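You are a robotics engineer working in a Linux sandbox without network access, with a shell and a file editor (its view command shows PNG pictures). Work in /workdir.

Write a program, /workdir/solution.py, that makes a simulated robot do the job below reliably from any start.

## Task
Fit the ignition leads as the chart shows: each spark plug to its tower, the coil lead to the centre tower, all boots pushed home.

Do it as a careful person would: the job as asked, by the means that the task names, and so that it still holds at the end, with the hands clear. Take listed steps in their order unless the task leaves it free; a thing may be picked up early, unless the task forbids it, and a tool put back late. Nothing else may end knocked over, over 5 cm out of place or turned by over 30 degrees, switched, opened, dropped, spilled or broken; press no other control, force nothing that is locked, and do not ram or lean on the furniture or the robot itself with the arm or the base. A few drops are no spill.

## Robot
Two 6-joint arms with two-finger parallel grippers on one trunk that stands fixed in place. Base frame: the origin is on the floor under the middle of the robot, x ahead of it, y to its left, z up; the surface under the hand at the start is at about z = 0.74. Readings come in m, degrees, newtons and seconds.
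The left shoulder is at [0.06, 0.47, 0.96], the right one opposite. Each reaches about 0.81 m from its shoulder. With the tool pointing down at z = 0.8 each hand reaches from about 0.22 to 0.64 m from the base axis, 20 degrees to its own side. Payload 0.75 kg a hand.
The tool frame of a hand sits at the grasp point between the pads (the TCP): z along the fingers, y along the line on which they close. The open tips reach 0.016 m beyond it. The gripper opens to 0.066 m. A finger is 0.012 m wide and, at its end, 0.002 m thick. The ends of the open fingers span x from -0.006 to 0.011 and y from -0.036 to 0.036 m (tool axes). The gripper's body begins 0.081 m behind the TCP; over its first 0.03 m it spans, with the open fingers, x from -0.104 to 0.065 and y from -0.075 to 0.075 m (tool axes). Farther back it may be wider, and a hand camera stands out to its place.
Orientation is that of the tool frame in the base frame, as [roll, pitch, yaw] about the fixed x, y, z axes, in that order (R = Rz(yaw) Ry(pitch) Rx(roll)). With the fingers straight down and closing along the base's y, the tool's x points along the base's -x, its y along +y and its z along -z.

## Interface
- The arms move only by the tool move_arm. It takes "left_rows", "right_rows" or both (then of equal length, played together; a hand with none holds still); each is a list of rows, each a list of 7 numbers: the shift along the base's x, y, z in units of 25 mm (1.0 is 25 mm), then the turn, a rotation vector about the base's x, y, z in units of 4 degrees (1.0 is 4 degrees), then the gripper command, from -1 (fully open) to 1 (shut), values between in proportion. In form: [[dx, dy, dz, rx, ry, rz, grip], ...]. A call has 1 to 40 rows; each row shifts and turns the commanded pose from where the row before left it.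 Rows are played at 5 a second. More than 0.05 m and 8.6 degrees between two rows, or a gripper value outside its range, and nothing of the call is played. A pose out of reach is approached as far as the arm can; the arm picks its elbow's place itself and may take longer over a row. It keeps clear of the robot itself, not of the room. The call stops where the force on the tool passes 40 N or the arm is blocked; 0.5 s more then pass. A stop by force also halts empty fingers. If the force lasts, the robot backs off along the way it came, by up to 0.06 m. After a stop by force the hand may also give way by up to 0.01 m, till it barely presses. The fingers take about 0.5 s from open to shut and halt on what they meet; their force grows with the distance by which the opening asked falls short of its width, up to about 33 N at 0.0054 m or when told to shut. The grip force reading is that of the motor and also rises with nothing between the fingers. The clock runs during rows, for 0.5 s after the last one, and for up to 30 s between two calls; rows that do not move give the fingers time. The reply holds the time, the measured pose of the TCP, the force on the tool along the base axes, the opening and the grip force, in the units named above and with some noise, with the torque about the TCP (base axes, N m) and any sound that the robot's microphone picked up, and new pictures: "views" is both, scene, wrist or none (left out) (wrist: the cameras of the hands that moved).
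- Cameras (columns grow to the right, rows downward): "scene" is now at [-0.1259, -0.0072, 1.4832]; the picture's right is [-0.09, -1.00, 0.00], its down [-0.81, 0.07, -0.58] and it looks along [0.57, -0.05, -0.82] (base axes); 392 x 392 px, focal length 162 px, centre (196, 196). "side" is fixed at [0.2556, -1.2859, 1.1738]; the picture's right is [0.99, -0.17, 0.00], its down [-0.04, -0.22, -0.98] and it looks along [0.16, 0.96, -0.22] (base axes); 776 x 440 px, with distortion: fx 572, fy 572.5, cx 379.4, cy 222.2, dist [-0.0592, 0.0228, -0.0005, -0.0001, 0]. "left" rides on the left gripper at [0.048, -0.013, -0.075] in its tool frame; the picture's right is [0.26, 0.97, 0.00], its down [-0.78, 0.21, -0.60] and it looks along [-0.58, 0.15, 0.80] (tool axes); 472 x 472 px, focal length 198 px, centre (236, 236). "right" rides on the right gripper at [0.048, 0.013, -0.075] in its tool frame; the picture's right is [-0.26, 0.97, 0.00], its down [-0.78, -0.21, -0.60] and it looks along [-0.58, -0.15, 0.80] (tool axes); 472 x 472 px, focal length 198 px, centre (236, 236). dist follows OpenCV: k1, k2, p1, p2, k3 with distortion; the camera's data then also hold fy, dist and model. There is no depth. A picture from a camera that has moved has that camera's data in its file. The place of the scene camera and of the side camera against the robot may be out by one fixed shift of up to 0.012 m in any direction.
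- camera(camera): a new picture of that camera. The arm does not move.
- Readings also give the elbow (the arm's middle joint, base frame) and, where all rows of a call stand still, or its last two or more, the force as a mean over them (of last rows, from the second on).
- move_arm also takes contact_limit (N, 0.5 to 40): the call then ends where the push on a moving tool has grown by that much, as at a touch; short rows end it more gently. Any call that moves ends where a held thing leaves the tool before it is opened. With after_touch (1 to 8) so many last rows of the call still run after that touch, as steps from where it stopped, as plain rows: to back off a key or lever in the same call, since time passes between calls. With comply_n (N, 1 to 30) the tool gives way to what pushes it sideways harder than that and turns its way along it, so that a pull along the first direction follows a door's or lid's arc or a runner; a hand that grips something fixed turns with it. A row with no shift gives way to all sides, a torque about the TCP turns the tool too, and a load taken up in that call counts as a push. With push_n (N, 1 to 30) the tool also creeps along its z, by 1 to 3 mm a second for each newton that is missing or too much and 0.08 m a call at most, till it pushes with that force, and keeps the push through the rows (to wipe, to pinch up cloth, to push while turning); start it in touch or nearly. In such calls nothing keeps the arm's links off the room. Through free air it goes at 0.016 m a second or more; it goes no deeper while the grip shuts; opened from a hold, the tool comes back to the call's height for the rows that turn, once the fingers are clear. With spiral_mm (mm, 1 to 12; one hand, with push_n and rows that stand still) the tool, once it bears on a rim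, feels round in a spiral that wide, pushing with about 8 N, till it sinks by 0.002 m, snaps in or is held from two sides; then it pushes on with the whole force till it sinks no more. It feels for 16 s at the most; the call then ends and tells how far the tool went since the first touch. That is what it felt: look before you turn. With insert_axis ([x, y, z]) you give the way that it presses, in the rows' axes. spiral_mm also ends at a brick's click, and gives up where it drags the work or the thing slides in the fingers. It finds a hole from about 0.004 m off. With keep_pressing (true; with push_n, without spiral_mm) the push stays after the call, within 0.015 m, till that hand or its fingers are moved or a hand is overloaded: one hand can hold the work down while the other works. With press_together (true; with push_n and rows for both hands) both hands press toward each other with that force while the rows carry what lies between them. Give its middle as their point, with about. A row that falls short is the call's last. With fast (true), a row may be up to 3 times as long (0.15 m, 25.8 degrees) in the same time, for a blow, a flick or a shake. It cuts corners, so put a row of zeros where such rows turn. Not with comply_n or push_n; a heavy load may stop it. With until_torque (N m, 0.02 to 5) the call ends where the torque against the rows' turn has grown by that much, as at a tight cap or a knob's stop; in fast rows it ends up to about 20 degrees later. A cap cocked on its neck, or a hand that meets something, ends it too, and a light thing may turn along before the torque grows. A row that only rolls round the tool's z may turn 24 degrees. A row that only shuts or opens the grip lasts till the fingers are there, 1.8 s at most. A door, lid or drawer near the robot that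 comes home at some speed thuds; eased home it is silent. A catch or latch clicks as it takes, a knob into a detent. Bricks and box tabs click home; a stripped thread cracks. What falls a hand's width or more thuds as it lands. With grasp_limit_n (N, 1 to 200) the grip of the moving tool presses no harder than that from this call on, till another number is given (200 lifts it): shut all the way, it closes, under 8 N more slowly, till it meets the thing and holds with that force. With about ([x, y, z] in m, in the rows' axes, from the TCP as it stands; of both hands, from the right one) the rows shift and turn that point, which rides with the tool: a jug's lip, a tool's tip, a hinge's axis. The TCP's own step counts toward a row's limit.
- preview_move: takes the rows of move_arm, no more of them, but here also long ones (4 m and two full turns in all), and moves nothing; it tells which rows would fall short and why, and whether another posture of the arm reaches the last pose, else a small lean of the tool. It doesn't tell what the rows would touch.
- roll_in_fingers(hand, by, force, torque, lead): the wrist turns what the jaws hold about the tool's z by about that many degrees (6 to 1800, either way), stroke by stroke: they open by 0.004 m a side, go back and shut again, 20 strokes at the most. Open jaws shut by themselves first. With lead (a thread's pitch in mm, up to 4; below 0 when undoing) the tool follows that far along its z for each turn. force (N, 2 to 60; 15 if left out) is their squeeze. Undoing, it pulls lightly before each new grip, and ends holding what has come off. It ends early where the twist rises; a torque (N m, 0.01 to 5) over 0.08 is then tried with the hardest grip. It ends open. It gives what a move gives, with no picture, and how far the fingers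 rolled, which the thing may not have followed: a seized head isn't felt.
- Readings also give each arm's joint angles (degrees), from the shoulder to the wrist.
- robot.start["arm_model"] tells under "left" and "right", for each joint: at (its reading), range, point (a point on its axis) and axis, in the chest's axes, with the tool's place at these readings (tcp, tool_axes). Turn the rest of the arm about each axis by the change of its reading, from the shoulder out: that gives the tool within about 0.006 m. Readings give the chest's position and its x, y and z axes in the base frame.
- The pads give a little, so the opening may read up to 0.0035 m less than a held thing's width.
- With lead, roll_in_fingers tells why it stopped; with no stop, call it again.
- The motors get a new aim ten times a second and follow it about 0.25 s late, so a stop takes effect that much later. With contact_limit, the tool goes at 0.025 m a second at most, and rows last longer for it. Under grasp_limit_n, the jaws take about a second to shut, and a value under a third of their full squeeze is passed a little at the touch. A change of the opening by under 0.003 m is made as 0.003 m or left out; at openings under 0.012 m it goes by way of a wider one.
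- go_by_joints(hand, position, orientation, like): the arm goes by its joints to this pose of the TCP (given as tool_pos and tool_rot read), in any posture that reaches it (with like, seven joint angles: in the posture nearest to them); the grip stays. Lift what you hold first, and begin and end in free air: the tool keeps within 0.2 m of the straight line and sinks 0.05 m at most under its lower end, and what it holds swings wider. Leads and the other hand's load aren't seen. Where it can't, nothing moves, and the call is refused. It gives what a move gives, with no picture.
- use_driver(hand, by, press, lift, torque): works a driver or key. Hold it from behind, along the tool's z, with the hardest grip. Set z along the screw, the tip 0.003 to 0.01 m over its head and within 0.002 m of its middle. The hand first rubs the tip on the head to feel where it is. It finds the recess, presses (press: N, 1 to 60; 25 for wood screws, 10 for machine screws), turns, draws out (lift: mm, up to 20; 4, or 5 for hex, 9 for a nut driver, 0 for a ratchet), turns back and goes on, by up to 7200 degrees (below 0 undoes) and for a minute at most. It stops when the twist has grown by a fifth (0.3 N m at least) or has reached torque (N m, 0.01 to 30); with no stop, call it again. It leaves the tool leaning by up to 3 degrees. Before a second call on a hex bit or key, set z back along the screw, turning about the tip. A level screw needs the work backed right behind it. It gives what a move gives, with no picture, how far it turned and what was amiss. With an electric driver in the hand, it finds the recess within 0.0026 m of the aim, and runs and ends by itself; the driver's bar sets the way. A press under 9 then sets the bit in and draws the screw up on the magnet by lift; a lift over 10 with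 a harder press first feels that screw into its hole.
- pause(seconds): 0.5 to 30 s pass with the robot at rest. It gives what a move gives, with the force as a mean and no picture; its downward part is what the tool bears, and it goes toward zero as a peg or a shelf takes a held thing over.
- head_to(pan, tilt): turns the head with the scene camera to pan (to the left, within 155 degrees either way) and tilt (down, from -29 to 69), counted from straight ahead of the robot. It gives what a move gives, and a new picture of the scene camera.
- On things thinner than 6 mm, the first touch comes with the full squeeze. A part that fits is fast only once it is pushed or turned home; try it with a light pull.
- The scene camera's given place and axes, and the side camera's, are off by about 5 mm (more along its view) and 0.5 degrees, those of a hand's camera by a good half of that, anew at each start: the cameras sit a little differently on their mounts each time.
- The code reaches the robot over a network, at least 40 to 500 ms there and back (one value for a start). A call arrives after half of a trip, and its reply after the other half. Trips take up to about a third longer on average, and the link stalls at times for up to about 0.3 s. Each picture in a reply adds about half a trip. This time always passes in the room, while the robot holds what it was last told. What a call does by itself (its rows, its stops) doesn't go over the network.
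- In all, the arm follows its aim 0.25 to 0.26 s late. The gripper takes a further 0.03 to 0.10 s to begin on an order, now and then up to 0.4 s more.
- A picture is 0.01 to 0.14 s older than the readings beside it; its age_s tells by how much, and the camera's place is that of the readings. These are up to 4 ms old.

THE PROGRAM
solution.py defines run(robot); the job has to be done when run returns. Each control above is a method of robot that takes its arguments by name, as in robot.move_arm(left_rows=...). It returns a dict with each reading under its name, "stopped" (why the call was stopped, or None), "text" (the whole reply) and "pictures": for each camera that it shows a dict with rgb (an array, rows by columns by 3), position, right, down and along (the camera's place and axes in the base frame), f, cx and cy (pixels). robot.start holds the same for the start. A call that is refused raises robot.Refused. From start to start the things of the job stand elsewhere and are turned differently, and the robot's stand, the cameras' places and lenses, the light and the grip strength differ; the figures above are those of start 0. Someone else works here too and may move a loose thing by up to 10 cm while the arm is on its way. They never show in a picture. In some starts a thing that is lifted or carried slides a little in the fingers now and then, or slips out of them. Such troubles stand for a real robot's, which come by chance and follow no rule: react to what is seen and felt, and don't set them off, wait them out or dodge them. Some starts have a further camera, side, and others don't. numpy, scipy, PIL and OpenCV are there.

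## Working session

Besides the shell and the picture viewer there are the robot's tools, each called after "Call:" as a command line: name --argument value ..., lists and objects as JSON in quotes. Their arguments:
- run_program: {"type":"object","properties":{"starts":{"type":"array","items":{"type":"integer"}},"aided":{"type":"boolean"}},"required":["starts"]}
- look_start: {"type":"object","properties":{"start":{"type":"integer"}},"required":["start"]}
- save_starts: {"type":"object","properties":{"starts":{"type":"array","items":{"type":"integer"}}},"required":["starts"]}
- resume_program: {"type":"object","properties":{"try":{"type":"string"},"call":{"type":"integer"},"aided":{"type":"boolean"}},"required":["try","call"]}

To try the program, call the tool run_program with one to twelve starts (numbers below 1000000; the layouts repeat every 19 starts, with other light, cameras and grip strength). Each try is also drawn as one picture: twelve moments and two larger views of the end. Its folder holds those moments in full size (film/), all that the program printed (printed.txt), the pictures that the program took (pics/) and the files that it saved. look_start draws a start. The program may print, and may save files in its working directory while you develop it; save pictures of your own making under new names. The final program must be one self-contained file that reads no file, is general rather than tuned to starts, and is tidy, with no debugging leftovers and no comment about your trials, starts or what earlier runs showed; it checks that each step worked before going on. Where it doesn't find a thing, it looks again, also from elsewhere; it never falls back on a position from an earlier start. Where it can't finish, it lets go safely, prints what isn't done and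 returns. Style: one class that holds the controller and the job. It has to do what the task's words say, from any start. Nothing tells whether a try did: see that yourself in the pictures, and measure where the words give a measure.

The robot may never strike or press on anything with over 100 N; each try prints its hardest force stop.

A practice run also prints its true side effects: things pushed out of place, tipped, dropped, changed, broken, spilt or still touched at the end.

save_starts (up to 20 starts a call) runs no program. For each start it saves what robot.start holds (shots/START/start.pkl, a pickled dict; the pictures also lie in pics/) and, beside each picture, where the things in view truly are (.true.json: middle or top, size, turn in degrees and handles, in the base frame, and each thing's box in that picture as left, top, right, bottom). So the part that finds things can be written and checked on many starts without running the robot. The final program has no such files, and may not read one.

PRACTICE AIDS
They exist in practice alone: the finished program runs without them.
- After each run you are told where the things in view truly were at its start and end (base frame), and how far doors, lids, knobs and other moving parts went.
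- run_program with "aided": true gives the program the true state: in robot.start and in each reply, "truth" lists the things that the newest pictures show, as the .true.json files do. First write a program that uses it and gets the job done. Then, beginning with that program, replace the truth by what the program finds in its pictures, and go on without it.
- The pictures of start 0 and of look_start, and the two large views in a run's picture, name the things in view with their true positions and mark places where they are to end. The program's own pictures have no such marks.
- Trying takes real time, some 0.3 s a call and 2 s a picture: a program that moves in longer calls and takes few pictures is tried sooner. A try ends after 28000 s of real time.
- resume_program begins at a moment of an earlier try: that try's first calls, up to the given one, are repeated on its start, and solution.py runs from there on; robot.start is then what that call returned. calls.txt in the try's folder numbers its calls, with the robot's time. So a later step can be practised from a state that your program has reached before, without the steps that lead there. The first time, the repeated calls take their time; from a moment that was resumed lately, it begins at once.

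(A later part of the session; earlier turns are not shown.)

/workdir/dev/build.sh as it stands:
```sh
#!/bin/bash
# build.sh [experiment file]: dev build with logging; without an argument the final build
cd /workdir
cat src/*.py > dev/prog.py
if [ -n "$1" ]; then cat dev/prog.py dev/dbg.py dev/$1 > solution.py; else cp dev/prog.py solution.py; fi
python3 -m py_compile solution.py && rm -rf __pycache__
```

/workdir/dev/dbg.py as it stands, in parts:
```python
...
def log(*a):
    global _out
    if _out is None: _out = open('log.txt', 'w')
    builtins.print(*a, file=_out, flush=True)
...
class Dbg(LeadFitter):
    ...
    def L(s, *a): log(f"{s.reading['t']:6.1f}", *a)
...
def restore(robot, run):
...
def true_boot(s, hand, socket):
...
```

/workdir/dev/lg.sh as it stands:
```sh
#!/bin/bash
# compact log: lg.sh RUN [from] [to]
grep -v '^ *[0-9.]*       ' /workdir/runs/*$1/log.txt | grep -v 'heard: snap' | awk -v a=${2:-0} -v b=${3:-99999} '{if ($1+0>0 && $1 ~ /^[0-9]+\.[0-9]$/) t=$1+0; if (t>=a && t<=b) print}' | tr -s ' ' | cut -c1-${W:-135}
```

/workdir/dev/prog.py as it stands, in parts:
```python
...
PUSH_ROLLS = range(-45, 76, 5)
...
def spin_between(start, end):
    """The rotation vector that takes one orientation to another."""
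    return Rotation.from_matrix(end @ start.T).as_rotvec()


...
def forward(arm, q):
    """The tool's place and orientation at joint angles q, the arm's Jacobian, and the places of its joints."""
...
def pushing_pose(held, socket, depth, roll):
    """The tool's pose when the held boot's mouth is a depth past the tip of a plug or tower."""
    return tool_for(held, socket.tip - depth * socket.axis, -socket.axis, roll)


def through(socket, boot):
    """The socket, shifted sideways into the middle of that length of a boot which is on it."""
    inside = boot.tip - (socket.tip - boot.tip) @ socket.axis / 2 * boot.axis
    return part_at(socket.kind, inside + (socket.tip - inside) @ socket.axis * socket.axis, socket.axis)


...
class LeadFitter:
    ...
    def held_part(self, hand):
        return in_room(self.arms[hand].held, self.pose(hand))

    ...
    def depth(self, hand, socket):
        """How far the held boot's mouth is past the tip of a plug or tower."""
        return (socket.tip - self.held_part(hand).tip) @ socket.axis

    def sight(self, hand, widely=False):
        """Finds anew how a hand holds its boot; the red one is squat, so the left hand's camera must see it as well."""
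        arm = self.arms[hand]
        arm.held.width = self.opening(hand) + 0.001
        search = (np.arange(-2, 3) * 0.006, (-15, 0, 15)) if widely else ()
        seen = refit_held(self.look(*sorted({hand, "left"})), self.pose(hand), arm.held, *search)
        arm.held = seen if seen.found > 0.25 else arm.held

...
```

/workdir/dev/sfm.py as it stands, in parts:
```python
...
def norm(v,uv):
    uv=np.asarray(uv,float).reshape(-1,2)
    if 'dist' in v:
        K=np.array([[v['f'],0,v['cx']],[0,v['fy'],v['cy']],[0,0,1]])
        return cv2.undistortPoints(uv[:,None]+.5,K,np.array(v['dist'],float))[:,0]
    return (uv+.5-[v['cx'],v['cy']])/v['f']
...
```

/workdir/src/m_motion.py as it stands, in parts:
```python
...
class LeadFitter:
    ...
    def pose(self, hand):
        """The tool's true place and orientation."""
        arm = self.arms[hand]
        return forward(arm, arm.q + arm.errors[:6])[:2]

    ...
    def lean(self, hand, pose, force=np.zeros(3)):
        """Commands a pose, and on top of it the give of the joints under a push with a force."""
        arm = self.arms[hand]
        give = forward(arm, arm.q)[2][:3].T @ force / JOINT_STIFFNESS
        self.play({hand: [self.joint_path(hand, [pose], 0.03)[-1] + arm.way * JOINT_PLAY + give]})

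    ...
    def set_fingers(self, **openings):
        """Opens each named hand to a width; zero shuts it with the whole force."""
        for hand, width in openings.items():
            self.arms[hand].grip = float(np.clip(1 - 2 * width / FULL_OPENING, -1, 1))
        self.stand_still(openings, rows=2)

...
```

```bash
cd /workdir; head -3 runs/021_start106/calls.txt; grep -n " 6[5-9][0-9]\.[0-9]" runs/021_start106/calls.txt | cut -c1-110 | sed -n '1,6p;26,38p'; ls dev/; awk '($1+0>650 && $1+0<677)' runs/021_start106/log.txt | tr -s ' ' | cut -c1-120
```

```text
1 1.6 s move_arm
2 2.8 s move_arm
3 5.1 s move_arm
341:341 650.6 s move_arm
342:342 651.1 s camera
343:343 652.7 s move_arm
344:344 655.2 s move_arm
345:345 656.5 s move_arm
346:346 657.6 s move_arm
366:366 682.8 s move_arm
367:367 684.0 s move_arm
368:368 685.4 s move_arm
369:369 686.6 s move_arm
370:370 688.0 s move_arm
371:371 689.5 s move_arm
372:372 690.7 s move_arm
373:373 692.3 s move_arm
374:374 693.9 s move_arm
375:375 695.1 s move_arm
376:376 696.5 s move_arm
base.py
build.sh
dbg.py
dv.py
ed.py
lg.sh
mem.py
mon.sh
names.py
prog.py
regress.py
replan.py
sfm.py
t.py
t2.py
tb.py
weights.py
x1.py
x2.py
x3.py
x4.py
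x5.py
 650.6 picked l at [406 32 896] err [-0.5 -2.8 -4.4] [-0.1 0.3 -0.1] F [-0. 0. -2.] op 0.0168
 650.6 PUSH black
 652.7 SIGHT l [4.6 8.1] slant 63 moved [-1.6 3.6] f0.69 
 655.2 push_home l at [405 39 851] err [-1.3 1.4 2.5] [ 0.4 -0.3 -0.2] F [ 6. -5. -2.] op 0.0168
 656.5 push_home l at [411 38 848] err [-1.6 0.4 2.2] [-0.4 -0.4 0.5] F [-4. 3. 1.] op 0.0168
 657.6 push_home l at [419 38 842] err [0.6 0.2 -0.5] [ 0. -0.1 -0.1] F [-4. 5. 0.] op 0.0168
 658.8 push_home l at [423 38 841] err [0.3 0.3 0.0] [ 0. -0. -0.1] F [-6. 4. 0.] op 0.0168
 660.0 lean 0N mouth [-2.6 -1.7 -0.2] F [-5. 4. -1.] op 0.0168
 661.2 lean 0N mouth [1.0 -1.3 0.1] F [-5. 5. -2.] op 0.0168
 662.4 lean 0N mouth [3.5 -1.0 0.0] F [-5. 4. -2.] op 0.0168
 663.6 lean 0N mouth [5.3 -1.4 -0.4] F [-7. 5. -2.] op 0.0168
 664.9 lean 0N mouth [6.5 -1.5 -1.2] F [-5. 4. -1.] op 0.0168
 666.1 lean 3N mouth [8.7 -1.6 -2.4] F [-6. 4. -3.] op 0.0168
 667.3 lean 3N mouth [11.0 -1.1 -2.8] F [-8. 4. -2.] op 0.0168
 668.5 lean 3N mouth [12.8 -1.4 -2.8] F [-9. 4. -3.] op 0.0168
 669.6 lean 3N mouth [13.1 -1.5 -2.8] F [-12. 7. -3.] op 0.0168
 670.8 sight l [4.1 8.6] slant 68 moved [0.6 -2.0] f0.62 
 672.5 lean 6N mouth [18.3 -0.6 -1.0] F [-12. 6. -1.] op 0.0168
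 673.7 lean 6N mouth [21.2 -0.7 -1.1] F [-15. 8. -0.] op 0.0168
 674.8 lean 6N mouth [21.9 -0.7 -1.3] F [-19. 10. 0.] op 0.0168
 676.0 sight l [3.4 9.2] slant 69 moved [0.9 -0.5] f0.64 
```

```bash
cd /workdir; cat > dev/x6.py <<'E'
def run(robot):
    s = restore(robot, '021_start106')
    try:
        hand = 'left'; so = s.socket = s.jobs[2].sockets['black']; arm = s.arms[hand]; arm.command = forward(arm, arm.q)[:2]
        s.leads = []; s.snapped = True
        R = s.pose(hand)[1]; roll = min(PUSH_ROLLS, key=lambda r: norm(spin_between(pushing_pose(arm.held, so, 0.03, r)[1], R)))
        s.L('roll', roll); true_boot(s, hand, so)
        arm.way = np.zeros(6); s.lean(hand, s.pose(hand)); true_boot(s, hand, so)
        s.sight(hand)
        for force, dr in ((9, 0), (12, 0), (15, 0), (15, 6), (15, -6), (15, 0), (18, 6), (18, -6), (18, 0), (21, 0)):
            aim = through(so, s.held_part(hand))
            try: s.lean(hand, pushing_pose(arm.held, aim, s.depth(hand, so) + 0.002, roll + dr), -force * so.axis)
            except Stopped: pass
            s.L('dr', dr); true_boot(s, hand, so)
        arm.way = np.zeros(6); s.lean(hand, s.pose(hand)); true_boot(s, hand, so)
        s.set_fingers(left=0.024); true_boot(s, hand, so)
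    except Exception: log(traceback.format_exc())
E
dev/build.sh x6.py
```

```text
(no output)
```

Call:
resume_program --try "021_start106" --call 370 --aided true

```text
start 106: the program ran to its end; ended at 727 s after 28 calls; force stops 2, the hardest at 45 N; side effects: ig lead b is still touched; picture: runs/022_start106/film.png
truly, at the start (base frame, m): plug lead middle [0.314, 0.155, 0.745]; plug boot middle [0.324, 0.425, 0.749], turned -2.0 degrees; tower boot middle [0.305, -0.107, 0.75], turned 178.0 degrees; plug lead middle [0.338, -0.029, 0.746]; plug boot middle [0.389, 0.236, 0.755], turned -17.0 degrees; tower boot middle [0.315, -0.289, 0.75], turned 176.0 degrees; plug lead middle [0.42, 0.154, 0.745]; plug boot middle [0.371, 0.42, 0.749], turned 10.0 degrees; tower boot middle [0.468, -0.103, 0.75], turned -170.0 degrees; plug lead middle [0.381, 0.07, 0.745]; plug boot middle [0.283, 0.32, 0.75], turned 26.0 degrees; tower boot middle [0.454, -0.181, 0.75], turned -165.0 degrees; coil lead middle [0.449, -0.411, 0.753]; tower boot middle [0.366, -0.375, 0.75], turned 91.0 degrees
truly, at the end (base frame, m): plug lead middle [0.314, 0.155, 0.745]; plug boot middle [0.324, 0.425, 0.749], turned -2.0 degrees; tower boot middle [0.305, -0.107, 0.75], turned 178.0 degrees; plug lead middle [0.412, 0.008, 0.845]; plug boot middle [0.457, 0.209, 0.817], turned -137.0 degrees; tower boot middle [0.484, -0.197, 0.85], turned -178.0 degrees; plug lead middle [0.383, -0.061, 0.87]; plug boot middle [0.457, 0.12, 0.817], turned -136.0 degrees; tower boot middle [0.485, -0.243, 0.849], turned -150.0 degrees; plug lead middle [0.359, -0.083, 0.935]; plug boot middle [0.457, 0.03, 0.817], turned -107.0 degrees; tower boot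 middle [0.486, -0.199, 0.952], turned 169.0 degrees; coil lead middle [0.449, -0.411, 0.753]; tower boot middle [0.366, -0.375, 0.75], turned 91.0 degrees; firing order chart middle [0.858, -0.146, 0.873], turned -97.0 degrees
```

```bash
cd /workdir; tr -s ' ' < runs/022_start106/log.txt | cut -c1-130
```

```text
 688.0 roll -35
 689.2 true [2.6 -1.9 1.2] yaw -107.0 tilt 63 slip [-0.3] slant 75.4 f0.70
 690.8 lean 0N mouth [29.8 0.7 0.4] F [-34. 7. -1.] op 0.017
 692.1 true [2.6 -1.9 1.2] yaw -107.0 tilt 63 slip [-0.1] slant 75.7 f0.72
 693.5 sight l [4.4 9.4] slant 76 moved [-0.1 0.1] f0.72 true [1 -2 1] tilt -2
 695.2 [reply] stopped in row 1 (left hand): the force on the tool passed its limit at 43 N (the readings are from after the stop)
 695.2 lean 9N mouth [29.7 0.2 0.6] F [-10. 6. 3.] op 0.017
 695.2 dr 0
 696.5 true [3.5 -1.9 1.6] yaw -107.0 tilt 63 slip [-0.0] slant 76.4 f0.70
 697.9 lean 12N mouth [30.1 0.2 0.5] F [-19. 3. 5.] op 0.017
 697.9 dr 0
 699.1 true [4.0 -1.9 0.7] yaw -107.0 tilt 63 slip [0.1] slant 76.3 f0.67
 700.6 lean 15N mouth [30.2 0.2 0.5] F [-21. 2. 6.] op 0.017
 700.6 dr 0
 701.8 true [4.0 -1.9 0.7] yaw -107.0 tilt 64 slip [-0.0] slant 76.1 f0.71
 703.2 lean 15N mouth [30.4 0.1 0.2] F [-22. 4. -6.] op 0.017
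 703.2 dr 6
 704.5 true [4.0 -1.9 0.7] yaw -110.0 tilt 63 slip [0.0] slant 76.2 f0.68
 706.1 lean 15N mouth [32.1 -2.3 2.2] F [-8. -6. 9.] op 0.0181
 706.1 dr -6
 707.4 true [5.3 -1.9 0.2] yaw -106.0 tilt 65 slip [-0.3] slant 79.5 f0.43
 709.0 lean 15N mouth [33.1 -0.1 0.9] F [-20. 4. -5.] op 0.0171
 709.0 dr 0
 710.1 true [4.9 -1.9 1.1] yaw -107.0 tilt 64 slip [-1.7] slant 77.4 f0.66
 711.6 lean 18N mouth [33.2 -0.0 -0.2] F [-23. 3. -6.] op 0.017
 711.6 dr 6
 712.9 true [5.3 -1.9 0.2] yaw -108.0 tilt 64 slip [-1.7] slant 77.7 f0.66
 714.5 lean 18N mouth [34.5 -2.2 2.4] F [-11. -5. 9.] op 0.0182
 714.5 dr -6
 715.7 true [5.3 -1.9 0.2] yaw -106.0 tilt 65 slip [1.8] slant 73.3 f0.40
 717.2 lean 18N mouth [35.2 -0.2 1.2] F [-27. 4. -5.] op 0.0173
 717.2 dr 0
 718.4 true [5.3 -1.9 0.2] yaw -107.0 tilt 64 slip [-3.3] slant 76.7 f0.71
 719.9 lean 21N mouth [35.3 -0.1 1.0] F [-29. 4. -4.] op 0.0171
 719.9 dr 0
 721.0 true [5.3 -1.9 0.2] yaw -107.0 tilt 65 slip [-3.7] slant 76.5 f0.70
 722.5 lean 0N mouth [34.9 -0.4 1.2] F [-6. 4. 6.] op 0.017
 723.7 true [5.3 -1.9 0.2] yaw -107.0 tilt 65 slip [-3.4] slant 77.0 f0.64
 726.7 true [5.3 -1.9 0.2] yaw -107.0 tilt 65 slip [-4.2] slant 78.2 f0.59
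```

```bash
cd /workdir; grep -B13 "bars the way" runs/021_start78/log.txt | tr -s ' ' | cut -c1-130; W=120 dev/lg.sh 021_start78 | grep "PICK\|STOCK\|PRINT" | head -22; grep -B1 -A3 "snapped False" runs/02[01]*/log.txt | grep "PRESS" | tr -s ' ' | cut -c1-150
```

```text
 1 b[352 264 749]h90e0s0.90 r[351 -282 750]h-89e-1s0.95
 0 b[303 320 749]h91e1s0.86 r[314 -226 750]h-89e-0s0.95
 2 c[526 -366 780]h-0e0F r[351 -386 750]h178e0s0.97
 320.3 plan b[362 399 749]h104e0s0.93 0.6
 320.3 plan r[237 -96 730]h-130e-18s0.98 None
 320.3 spot [382 -164 751] 1.6+1.6 5s
 320.3 DRAG? 1.9 3.3 r[237 -96 730]h-130e-18s0.98 3s
 320.3 PICK right r[237 -96 730]h-130e-18s0.98 cost 1.9 slant 60 head 52 roll 8 front 0.258
 351.5 pick r at [256 -82 777] err [-0.1 0.0 -1.5] [ 0. -0.1 -0.1] F [ 4. 6. -2.] op 0.034
 352.4 pick r at [254 -83 773] err [-0.1 -0.3 2.1] [ 0.1 0.1 -0.2] F [0. 1. 2.] op 0.034
 353.6 pick r at [253 -85 763] err [-0.0 -1.2 -0.6] [-0.1 -0.1 0.2] F [2. 1. 2.] op 0.034
 354.7 pick r at [251 -84 754] err [0.7 0.3 0.8] [-0.1 0. -0.1] F [ 1. -1. 8.] op 0.034
 356.2 [reply] stopped in row 1 (right hand): the force on the tool changed by as much as was asked; the commanded pose now lies o
PRINT Setback: something bars the way of the right hand
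--
 0 b[303 320 749]h91e-0s0.88 r[314 -226 750]h-89e0s0.95
 2 c[526 -366 780]h-0e0F r[351 -386 750]h178e0s0.97
 381.2 plan b[362 399 749]h104e0s0.94 0.6
 381.2 plan r[237 -96 731]h-130e-18s0.96 None
 381.2 spot [382 -164 751] 1.6+1.6 5s
 381.2 DRAG? 2.6 4.0 r[237 -96 731]h-130e-18s0.96 3s
 381.2 PICK right r[237 -96 731]h-130e-18s0.96 cost 2.6 slant 60 head 55 roll 15 front 0.263
 415.9 pick r at [260 -86 777] err [-0.5 -0.4 -1.3] [-0.2 0.2 0.2] F [ 4. 4. -3.] op 0.0279
 416.9 pick r at [258 -86 771] err [-0.0 -0.4 0.8] [ 0.2 0.1 -0. ] F [0. 0. 2.] op 0.0279
 418.0 pick r at [255 -85 763] err [-0.9 0.4 -0.6] [0.2 0. 0. ] F [2. 1. 2.] op 0.0279
 419.1 pick r at [251 -87 753] err [-0.9 -1.3 -0.2] [-0.3 0.1 0.1] F [-1. -4. 10.] op 0.0279
 420.2 pick r at [252 -87 753] err [2.0 -0.9 7.2] [-0.3 0.1 -0.3] F [-1. -9. 18.] op 0.0279
 421.7 [reply] stopped in row 2 (right hand): the force on the tool changed by as much as was asked; the commanded pose now lies o
PRINT Setback: something bars the way of the right hand
 82.4 STOCK 0 cpu 17s views 30 - 41
 82.4 PICK right r[504 -302 750]h-77e0s0.94 cost 5.1 slant 114 head 68 roll -8 front 0.483
 164.1 STOCK 1 cpu 15s views 44 - 55
 164.1 PICK left b[428 212 749]h90e-1s0.96 cost 1.1 slant 61 head 78 roll -0 front 0.423
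 164.1 PICK right r[308 -317 750]h-104e-1s0.94 cost 1.0 slant 50 head -104 roll 0 front 0.319
 320.3 STOCK 2 cpu 13s views 77 - 88
 320.3 PICK right r[237 -96 730]h-130e-18s0.98 cost 1.9 slant 60 head 52 roll 8 front 0.258
PRINT Setback: something bars the way of the right hand
 381.2 STOCK 3 cpu 16s views 91 - 102
 381.2 PICK right r[237 -96 731]h-130e-18s0.96 cost 2.6 slant 60 head 55 roll 15 front 0.263
PRINT Setback: something bars the way of the right hand
 446.9 STOCK 4 cpu 14s views 105 - 116
 446.9 PICK right c[284 -40 748]h-129e-5s0.00 cost 3.8 slant 105 head 51 roll 0 front 0.274
 524.4 STOCK 5 cpu 14s views 119 - 130
 524.4 PICK left b[369 382 748]h91e0s0.92 cost 0.6 slant 60 head 91 roll 0 front 0.292
 524.4 PICK right r[378 -164 750]h-89e0s0.92 cost 1.7 slant 50 head -89 roll 0 front 0.292
 685.9 STOCK 6 cpu 12s views 150 - 161
 685.9 PICK left b[352 264 749]h90e-0s0.94 cost 1.3 slant 75 head 90 roll 0 front 0.252
 685.9 PICK right r[352 -282 750]h-89e-1s0.94 cost 1.5 slant 50 head -89 roll 0 front 0.252
 848.7 STOCK 7 cpu 12s views 187 - 198
 848.7 PICK right r[351 -387 750]h178e0s0.97 cost 0.8 slant 50 head 178 roll 0 front 0.395
 958.4 STOCK 8 cpu 12s views 210 - 221
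runs/021_start71/log.txt: 298.6 PRESS left from -6 to 36.3 on True snapped False 35:6 35:9 36:12
runs/021_start71/log.txt: 304.7 PRESS left from 37 to 37.4 on False snapped False 
```

```bash
cd /workdir; ls; wc -l src/*.py; cat dev/build.sh; diff -r src src_021 && echo same
```

```text
dev
pics
runs
shots
solution.py
src
src_019
src_021
src_ctx5
src_ctx6
src_ok17
start0
v
   82 src/a_head.py
  201 src/b_geom.py
  158 src/c_pictures.py
  249 src/d_parts.py
   98 src/e_cables.py
   59 src/f_chart.py
  228 src/g_plan.py
  264 src/m_motion.py
  446 src/n_job.py
 1785 total
#!/bin/bash
# build.sh [experiment file]: dev build with logging; without an argument the final build
cd /workdir
cat src/*.py > dev/prog.py
if [ -n "$1" ]; then cat dev/prog.py dev/dbg.py dev/$1 > solution.py; else cp dev/prog.py solution.py; fi
python3 -m py_compile solution.py && rm -rf __pycache__
same
```

```bash
cd /workdir; cat src/n_job.py
```

```text
    def survey(self):
        """Calibrates the arms, finds the plugs and towers, and reads from the chart which belong together."""
        views = self.look_from(TOUR)
        self.calibrate(views)
        self.balance_colours(views)
        views += self.look_from(CLOSE_UP)
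        bench_points = self.calibrate(views)
        cap, ways = find_cap(views), read_chart(views + self.look_from(CHART_VIEWS))
        row = cap and find_plug_row(views, cap)
        if not row or ways is None:
            raise Setback("the cap, the plugs or the chart are not seen")
        plugs = fit_parts(views, [part_at("plug", tip, row.axis) for tip in row.tips], (0.004, 0.003, 0.002, 0.001),
                          belief=lambda plug, *_: [(plug.axis[2] - row.axis[2]) / 0.0005])
        self.rig = model_rig(plugs, cap, self.table, bench_points)
        ring = (cap.ring - cap.centre) @ frame_along(-cap.axis)[:, 1:]
        jobs = {(0, 0): ("the coil lead", {"red": part_at("tower", cap.centre, cap.axis)})}
        for number, (plug, way) in enumerate(zip(plugs, ways), 1):
            tower = part_at("tower", cap.ring[(ring @ way).argmax()], cap.axis)
            jobs[tuple(way)] = f"the lead of plug {number}", {"black": plug, "red": tower}
        self.jobs = [Record(name=name, sockets=sockets, boots={}, tries=0)
                     for name, sockets in map(jobs.get, TOWER_ORDER)]

    def fixed_ends(self, job):
        """The ends of a job's lead that are on their plug, tower or coil."""
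        return job.boots if "black" in job.sockets else {"black": self.rig.coil, **job.boots}

    def take_stock(self):
        """Looks whether the seated boots are still on, finds the loose ones, and traces the cables between them all."""
        self.withdraw(*HANDS)
        self.set_fingers(left=FULL_OPENING, right=FULL_OPENING)
        views = self.look_from(OVERVIEW)
        for job in self.jobs:
            job.boots = {kind: boot for kind, boot in job.boots.items() if is_there(views, boot)}
        low, high = self.rig.head + [-0.3, -0.62, -0.12], self.rig.head + [0.16, 0.5, 0.22]
        boots = [boot for job in self.jobs for boot in job.boots.values()]
        boots += [boot for kind in HAND_FOR for boot in find_boots(views, self.rig, kind, low, high)]
        self.trace_leads(views, boots)
        guessed = [refit(views, self.rig, end) for lead in self.leads for end in lead.ends.values() if end.guessed]
        borne_out = [boot for boot in guessed if boot.sureness > 0.5]
        if borne_out:
            sure = [end for lead in self.leads for end in lead.ends.values() if end.fixed or lead.doubt < MOST_DOUBT]
            self.trace_leads(views, sure + borne_out + boots)

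    def trace_leads(self, views, boots):
        """Joins the first of the boots, as many as there must be, into leads."""
        counts = {kind: sum(kind in job.sockets for job in self.jobs) for kind in HAND_FOR}
        ends = {kind: distinct(boot for boot in boots if boot.kind == kind)[:count] for kind, count in counts.items()}
        known = [self.fixed_ends(job) for job in self.jobs]
        self.leads = join_ends(views, self.rig, ends["black"] + [self.rig.coil], ends["red"], known)

    # ----------------------------------------------------------------------------------------- planning

    def obstacles(self, lead, socket=None):
        """Everything that a hand should keep clear of while it works on a lead, or at a plug or tower."""
        points = self.rig.skin
        if socket:
            own = rod(socket.tip + 0.01 * socket.axis, socket.tip - 0.035 * socket.axis, 0.01)
            points = points[clearance([own], points) > 0]
        others = [lead_obstacles(other) for other in self.leads if other is not lead]
        fixed = obstacle(points, 0, 10), obstacle(self.rig.stand_skin, 0.018, 10)
        return np.vstack([*fixed, *others]) * [1, 1, 1, 1, self.care]

    def front(self, margin=0.07):
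        """How near the robot a hand or a lead must be to rise past the leads that are fitted."""
        arcs = [lead.course[:, 0].min() for lead in self.leads if is_fitted(lead)]
        return max(min(arcs) - margin, 0.245) if arcs else 1.0

    def plan_push(self, lead, held, socket):
        """The best way to push a held boot onto a plug or tower; None if there is none."""
        arm = self.arms[HAND_FOR[held.kind]]
        return next(by_cost(arm, pushes_of(held, socket), self.obstacles(lead, socket)), None)

    def fitting_grasps(self, lead, boot, socket):
        """The grasps of a lead's boot from which it can be pushed onto a socket, the best first."""
        arm = self.arms[HAND_FOR[boot.kind]]
        pushes = {slant: self.plan_push(lead, held_at(boot.kind, slant), socket) for slant in range(45, 81, 5)}
        costs = {slant: push.cost if push else MOST_COST for slant, push in pushes.items()}
        slant_costs = {slant: costs[slant] + 0.15 * max(costs[slant - 5], costs[slant + 5]) + abs(slant - 57) / 50
                       for slant in range(50, 76, 5)}
        if boot.fixed:
            grasps = grasps_of(self.rig, arm, boot, slant_costs, (0,), boot.axis, 1.0, PUSH_ROLLS)
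        else:
            grasps = grasps_of(self.rig, arm, boot, slant_costs, (0, -12, 12), outward(lead, boot.kind),
                               1.0 if from_coil(lead) else self.front())
        return by_cost(arm, grasps, self.obstacles(lead, socket if boot.fixed else None))

    def plan_grasp(self, lead, kind, socket):
        """The best grasp for fitting a lead's boot that the hand can get to; None if there is none."""
        grasps = () if lead.ends[kind].guessed else islice(self.fitting_grasps(lead, lead.ends[kind], socket), 20)
        return next((grasp for grasp in grasps if self.can_travel(HAND_FOR[kind], grasp.poses[::-1])), None)

    def plan_spot(self, lead, kind, socket):
        """The best place to lay a lead's boot for fitting, with the cost of its grasp there."""
        side, far = SIDE[HAND_FOR[kind]], lead.course[-1 if kind == "black" else 0]
        reach = 0 if from_coil(lead) else 0.3 if is_begun(lead) else LEAD_LENGTH + 0.01
        across = self.rig.centre + side * np.clip(side * (far[1] - self.rig.centre) + reach, 0.03, 0.36)
        others = [other for other in self.leads if other is not lead]
        above = [other for other in others if not is_begun(other) and lies_over(other, lead)]
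        below = [other for other in others if is_begun(other) or not lies_over(other, lead)]
        best = None
        for spot in free_spots(self.rig, lead.ends[kind], outward(lead, kind), across, above, below):
            if not best or spot.cost < best.cost + best.grasp_cost:
                spot.grasp_cost = cost_of(next(self.fitting_grasps(lead, spot.boot, socket), None))
                best = min(best or spot, spot, key=lambda spot: spot.cost + spot.grasp_cost)
        return best

    def plan_drag(self, lead, kind, goal):
        """The best way to lay a lead's boot at a goal, by the boot or by the cable near it; None if there is none."""
        hand, boot, course = HAND_FOR[kind], lead.ends[kind], lead.course[::1 if kind == "black" else -1]
        arm, obstacles = self.arms[hand], self.obstacles(lead)
        heights = clearance([self.rig.bench], course)
        course = course + np.outer(np.maximum(CABLE_RADIUS - heights, 0), Z)
        parts = [(2.5 + k / 8, part_at("cable", course[k], course[k - 1] - course[k + 1]))
                 for k in range(3, len(course) - 12)
                 if (k < 15 or k % 3 == 0) and (heights[k] < 0.02 or not boot.guessed)]
        grasps = (grasp for cost, part in parts + [(0, boot)] * (not boot.guessed) for grasp in grasps_of(
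            self.rig, arm, part, {slant: cost + abs(slant - 75) / 60 for slant in (35, 55, 75, 95, 120)},
            (0, -20, 20, -40, 40, 180, 145, -145), goal.axis, self.front()))
        drags = (drag for grasp in islice(by_cost(arm, grasps, obstacles), 100)
                 for drag in drags_with(self.rig, grasp, boot, goal))
        return next((drag for drag in islice(by_cost(arm, drags, obstacles), 20)
                     if self.can_travel(hand, drag.grasp.poses[::-1])), None)

    # ------------------------------------------------------------------------- taking and laying down

    def pick(self, grasps):
        """Takes hold with each named hand, after a last look whether the boot is still where it was seen."""
        for hand, grasp in grasps.items():
            self.arms[hand].failed.append(grasp.poses[0])
        self.travel(**{hand: grasp.poses[:1:-1] for hand, grasp in grasps.items()})
        parts = {hand: grasp.part for hand, grasp in grasps.items()}
        for hand, grasp in grasps.items():
            self.arms[hand].way_out, self.arms[hand].way_back = grasp.poses[2:], []
        for view in self.look(*grasps):
            part = parts[view.hand]
            if part.kind != "cable" and not part.fixed:
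                parts[view.hand] = fit_parts([view], [part], (0.005, 0.003, 0.002), spread=(0.002, 4))[0]
                if parts[view.hand].found < 0.4 and parts[view.hand].seen > 20:
                    raise Setback(f"a {part.kind} boot is no longer where it was seen")
        self.set_fingers(**{hand: grasp.opening for hand, grasp in grasps.items()})
        for hand, grasp in grasps.items():
            self.reach_round(hand, grasp_pose(self.rig, parts[hand], grasp)[0])
        self.set_fingers(**dict.fromkeys(grasps, 0))
        for hand, part in parts.items():
            self.arms[hand].held = in_tool(part, self.pose(hand))
        self.check_holds(*grasps)

    def reach_round(self, hand, pose):
        """Takes the open fingers the last of the way to a grasp."""
        for distance in (0.038, 0.03):
            self.move(step=0.01, **{hand: [backed(pose, distance)]})
        with suppress(Stopped):
            self.settle(hand, backed(pose, 0.022), gently=True)
            for distance in (0.012, 0.004):
                self.move(step=0.01, gently=True, **{hand: [backed(pose, distance)]})
            self.settle(hand, pose, gently=True)
        if norm(self.pose(hand)[0] - pose[0]) > 0.005:
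            raise Setback(f"something bars the way of the {hand} hand")

    def holds(self, hand):
        held = self.arms[hand].held
        return held is not None and radius(held) * 0.9 - 0.001 < self.opening(hand) < 2 * radius(held) + 0.003

    def check_holds(self, *hands):
        for hand in hands:
            if not self.holds(hand):
                raise Setback(f"the {hand} hand has no good hold")

    def carry(self, step=0.03, learn=True, **routes):
        """Moves hands that hold something, and checks that they still do."""
        self.move(step=step, learn=learn, **routes)
        self.check_holds(*routes)

    def carry_on(self, step=0.03, **poses):
        """Carries to poses, and keeps in mind the way back."""
        self.carry(step, **{hand: [self.leashed(hand, pose)] for hand, pose in poses.items()})
        for hand, pose in poses.items():
            self.arms[hand].way_back.append(pose)

    def held_part(self, hand):
        return in_room(self.arms[hand].held, self.pose(hand))

    def leashed(self, hand, pose):
        """The pose, drawn sideways toward the seated end of the lead in hand as far as its cable needs."""
        if self.anchor is None:
            return pose
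        gap = rear(in_room(self.arms[hand].held, pose)) - self.anchor
        room = np.sqrt(max(LEASH ** 2 - gap[0] ** 2 - gap[2] ** 2, 0))
        return pose[0] + (np.clip(gap[1], -room, room) - gap[1]) * Y, pose[1]

    def release(self, *hands, front=1.0):
        """Lets go, and backs off along the fingers; the way on leads toward the robot as far as front."""
        self.set_fingers(**{hand: max(2 * radius(self.arms[hand].held), self.opening(hand)) + 0.005 for hand in hands})
        for hand in hands:
            self.arms[hand].held, self.arms[hand].way_out = None, way_out(self.rig, self.pose(hand), front)[2:]
        self.move(step=0.015, **{hand: [within_reach(self.arms[hand], self.arms[hand].way_out[0])] for hand in hands})

    def set_down(self, *hands):
        """Lowers the held parts till they lie on the bench or on what is there, and lets go."""
        for hand in hands:
            (place, R), part = self.pose(hand), self.held_part(hand)
            gap = min(part.tip[2], rear(part)[2]) - radius(part) - self.table - 0.002
            lying = raised((place - gap * Z, R), self.table + 0.018)
            with suppress(Setback):
                self.move(step=0.015, learn=False, gently=True, **{hand: [lying]})
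        self.release(*hands, front=self.front())

    def free_empty_hands(self):
        """Opens and withdraws the hands that have lost their hold."""
        for hand, arm in self.arms.items():
            if arm.held and not self.holds(hand):
                self.release(hand, front=self.front() if self.pose(hand)[0][2] < self.table + 0.1 else 1.0)
                self.withdraw(hand)

    def put_down(self):
        """Takes what the hands still hold back along the way it came, and lays it on the bench."""
        self.free_empty_hands()
        ways = {hand: arm.way_back for hand, arm in self.arms.items() if arm.held}
        for stage in reversed(range(max(map(len, ways.values()), default=0))):
            poses = {hand: way.pop() for hand, way in ways.items() if len(way) > stage}
            self.carry(step=0.02, **{hand: [self.leashed(hand, pose)] for hand, pose in poses.items()})
        if ways:
            self.last_laid = self.held_part(min(ways)).tip
            self.set_down(*ways)

    # ------------------------------------------------------------------------------------------ lifting

    def span(self):
        """The way from the rear of the held red boot to that of the black one."""
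        return rear(self.held_part("left")) - rear(self.held_part("right"))

    def tug(self):
        """Draws the held boots apart till the cable holds them back, as it must if they are of one lead."""
        starts, across, first = {hand: self.pose(hand) for hand in HANDS}, unit(self.span()), norm(self.span())
        for span in np.arange(LEAD_LENGTH - 0.015, LEAD_LENGTH + 0.03, 0.005):
            self.carry(step=0.02, learn=False, **{hand: [(place + SIDE[hand] * (span - first) / 2 * across, R)]
                                                  for hand, (place, R) in starts.items()})
            if span - norm(self.span()) > 0.009 and span > first + 0.008:
                return
        raise Setback("the two boots are not of one lead")

    def lift_plug_lead(self, hands):
        """Lifts a lead by its loose boots, and raises it, stretched across, past the plugs and the fitted leads."""
        low, half = self.table + 0.05, LEAD_LENGTH / 2 - 0.015
        self.carry_on(0.02, **{hand: raised(backed(self.pose(hand), 0.025), low) for hand in hands})
        if len(hands) == 2:
            self.tug()
        centre = np.mean([rear(self.held_part(hand)) - SIDE[hand] * half * Y for hand in hands], 0)
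        lane = np.clip(min(self.front(0.035), centre[0]), *self.rig.head[0] + [self.rig.edge + 0.03, -0.11])
        across = self.rig.centre - 0.02
        for y, z in (centre[1], low), (across, low), (across, low + 0.08), (self.rig.centre, self.table + 0.24):
            self.carry_on(**{hand: tool_for(held, [lane, y, z] + (half + length(held)) * way, way)
                             for hand in hands for held, way in [(self.arms[hand].held, SIDE[hand] * Y)]})

    def lift_coil_lead(self, end):
        """Lifts the coil lead's boot, and swings it round toward a pose over the cap."""
        start = raised(self.pose("right"), self.table + 0.06)
        self.carry_on(right=start)
        place = np.array([self.rig.post[0] - 0.13, (start[0][1] + end[0][1]) / 2, end[0][2]])
        self.carry_on(right=tool_for(self.arms["right"].held, place, Y))

    # ------------------------------------------------------------------------------------------ pushing

    def depth(self, hand, socket):
        """How far the held boot's mouth is past the tip of a plug or tower."""
        return (socket.tip - self.held_part(hand).tip) @ socket.axis

    def sight(self, hand, widely=False):
        """Finds anew how a hand holds its boot; the red one is squat, so the left hand's camera must see it as well."""
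        arm = self.arms[hand]
        arm.held.width = self.opening(hand) + 0.001
        search = (np.arange(-2, 3) * 0.006, (-15, 0, 15)) if widely else ()
        seen = refit_held(self.look(*sorted({hand, "left"})), self.pose(hand), arm.held, *search)
        arm.held = seen if seen.found > 0.25 else arm.held

    def watch_cap(self):
        """Takes the empty left hand to where its camera sees from the side what the right one holds over the cap."""
        self.arms["left"].grip = -1.0
        station = self.station(*self.rig.post[:2] + [-0.105, 0.165], 0.215, -60, 33)
        self.travel(left=[within_reach(self.arms["left"], station)])

    def push_for(self, lead, hand, socket):
        push = self.plan_push(lead, self.arms[hand].held, socket)
        if not push:
            raise Setback(f"the {hand} hand holds its boot so that it cannot be pushed home")
        return push

    def press(self, hand, socket, aim, roll):
        """Presses the held boot along a socket, harder where it sticks, till it has snapped on and goes no farther.

        Once it is part of the way on, the boot itself shows where the socket is. Tells whether it has come so far.
        """
        arm, force, self.snapped, threaded = self.arms[hand], 0.0, False, False
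        home, depth = HOME_DEPTH[arm.held.kind], self.depth(hand, socket)
        with suppress(Stopped):
            while not self.snapped and depth < home + 0.005 and force <= (MOST_PUSH if threaded else 6):
                self.lean(hand, pushing_pose(arm.held, aim, depth + 0.003, roll), -force * socket.axis)
                if self.depth(hand, socket) < depth + 0.0012 and not self.snapped:
                    force += 3
                    if depth > home / 4:
                        self.sight(hand)
                        aim = through(socket, self.held_part(hand))
                        threaded = norm(aim.tip - socket.tip) < 0.005
                depth = self.depth(hand, socket)
            while self.snapped:
                force = max(force, 9) + 3
                self.lean(hand, pushing_pose(arm.held, aim, depth + 0.002, roll), -force * socket.axis)
                felt = socket.axis @ self.reading[hand + "_force"]
                if max(force, felt) > MOST_PUSH + 1 or self.depth(hand, socket) > depth + 0.005:
                    break
        arm.way = np.zeros(6)
        self.lean(hand, self.pose(hand))
        return threaded or self.snapped

    def grip_from_behind(self, hand, socket, roll):
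        """Lets go of a boot that is part of the way on, and takes it by its tapered end, where it cannot slide."""
        arm, depth = self.arms[hand], self.depth(hand, socket)
        behind = part_at(arm.held.kind, PAD + length(arm.held) * arm.held.axis, arm.held.axis)
        self.set_fingers(**{hand: 2 * radius(behind) + 0.005})
        for short in (0.008, 0.004, 0):
            self.move(step=0.01, **{hand: [pushing_pose(behind, socket, depth - short, roll)]})
        arm.held = behind
        self.set_fingers(**{hand: 0})

    def push_home(self, job, lead, kind):
        """Pushes the held boot onto its socket till it snaps; where it meets the rim, it aims a little aside."""
        hand, socket = HAND_FOR[kind], job.sockets[kind]
        arm, way_back = self.arms[hand], self.arms[hand].way_back
        for aside in AIMS:
            self.sight(hand, widely=True)
            push = self.push_for(lead, hand, socket)
            aim = part_at(socket.kind, socket.tip + frame_along(-socket.axis)[:, 1:] @ aside, socket.axis)
            arm.way_back = way_back + push.poses[:-3:-1]
            for depth in (-0.025, -0.017, -0.011, -0.006):
                self.carry(step=0.012, **{hand: [pushing_pose(arm.held, aim, depth, push.roll)]})
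            if self.press(hand, socket, aim, push.roll):
                break
            self.carry(step=0.01, **{hand: push.poses[-2:]})
        else:
            raise Setback(f"the {kind} boot of {job.name} does not go on")
        if not self.snapped:
            with suppress(Setback):
                self.grip_from_behind(hand, socket, push.roll)
                self.press(hand, socket, socket, push.roll)
        depth = HOME_DEPTH[kind] if self.snapped else min(self.depth(hand, socket), HOME_DEPTH[kind])
        job.boots[kind] = seated_on(socket, kind, depth, self.snapped)
        self.anchor = rear(job.boots[kind])
        self.release(hand)

    def fit(self, job, lead, grasps):
        """Takes a lead by the boots that are not home, and pushes them onto their sockets, the black one first."""
        hands = {HAND_FOR[kind]: kind for kind in grasps}
        self.pick({hand: grasps[kind] for hand, kind in hands.items()})
        pushes = {hand: self.push_for(lead, hand, job.sockets[kind]) for hand, kind in hands.items()}
        self.anchor = next((rear(boot) for kind, boot in job.boots.items() if kind not in grasps), None)
        if any(kind in job.boots for kind in grasps):
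            self.carry(step=0.006, **{hand: push.poses[-2:-1] for hand, push in pushes.items()})
        elif from_coil(lead):
            self.lift_coil_lead(pushes["right"].poses[-1])
        else:
            self.lift_plug_lead(hands)
        with suppress(Setback):
            self.carry_on(**{hand: push.poses[-1] for hand, push in pushes.items()})
        for hand, kind in hands.items():
            try:
                self.free_empty_hands()
                self.check_holds(hand)
                self.carry(**{hand: pushes[hand].poses[-1:]})
                if kind == "red":
                    self.watch_cap()
                self.push_home(job, lead, kind)
            except Setback as setback:
                if self.holds(hand):
                    raise
                self.report(setback)

    # ------------------------------------------------------------------------------------------ the job

    def lay_handy(self, lead, kind, socket, cost):
        """Moves one end of a lead to where its grasp costs less than it does now; tells whether that was worth it."""
        hand, spot = HAND_FOR[kind], self.plan_spot(lead, kind, socket)
        drag = self.plan_drag(lead, kind, spot.boot) if spot.grasp_cost < cost - 1.5 or cost > MOST_COST else None
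        if cost_of(drag) > cost - 2:
            return False
        self.pick({hand: drag.grasp})
        self.last_laid = spot.boot.tip
        self.carry(step=0.02, **{hand: drag.poses})
        self.set_down(hand)
        return True

    def leads_for(self, job):
        """The lead that is begun for a job, or else the loose ones from the top down; the one last moved is on top."""
        own = [lead for lead in self.leads if any(lead.ends[kind] is end for kind, end in self.fixed_ends(job).items())]
        loose = top_down([lead for lead in self.leads if not is_begun(lead)])
        loose.sort(key=lambda lead: all(norm(end.tip - self.last_laid) > 0.02 for end in lead.ends.values()))
        return own or loose

    def advance(self, job):
        """Does the next thing toward a job: fits a lead, or lays its worse end handy, and of two the lower."""
        kinds = [kind for kind, boot in job.boots.items() if not boot.home][:1]
        kinds = kinds or [kind for kind in job.sockets if kind not in job.boots]
        for lead in self.leads_for(job):
            grasps = {kind: self.plan_grasp(lead, kind, job.sockets[kind]) for kind in kinds}
            for kind in sorted(kinds, key=lambda kind: (-cost_of(grasps[kind]), lead.ends[kind].tip[2])):
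                cost = cost_of(grasps[kind])
                if cost > FAIR_COST and kind not in job.boots and self.lay_handy(lead, kind, job.sockets[kind], cost):
                    return
            if all(grasps.values()):
                return self.fit(job, lead, grasps)
        self.care = max(self.care / 2, 0.25)
        raise Setback(f"nothing that is seen can be taken for {job.name}")

    def work(self):
        """One round of looking and acting; tells whether there was anything left to try."""
        self.put_down()
        if not self.jobs:
            self.survey()
        self.take_stock()
        job = next((job for job in self.jobs if not is_done(job) and job.tries < MOST_TRIES), None)
        if job:
            job.tries, self.care = job.tries + 1, self.care if job.tries else 1.0
            self.advance(job)
        return job is not None

    def report(self, setback):
        print(f"Setback: {setback}")
        self.setbacks += 1

    def run(self):
        for _ in range(MOST_ROUNDS):
            try:
                if not self.work():
                    break
            except Setback as setback:
                self.report(setback)
        with suppress(Setback):
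            self.put_down()
        with suppress(Setback):
            self.withdraw(*HANDS)
        undone = [job.name for job in self.jobs if not is_done(job)] if self.jobs else ["any lead"]
        print("Not fitted: " + ", ".join(undone) + "." if undone else "All leads are fitted and home.")


def run(robot):
    LeadFitter(robot).run()
```

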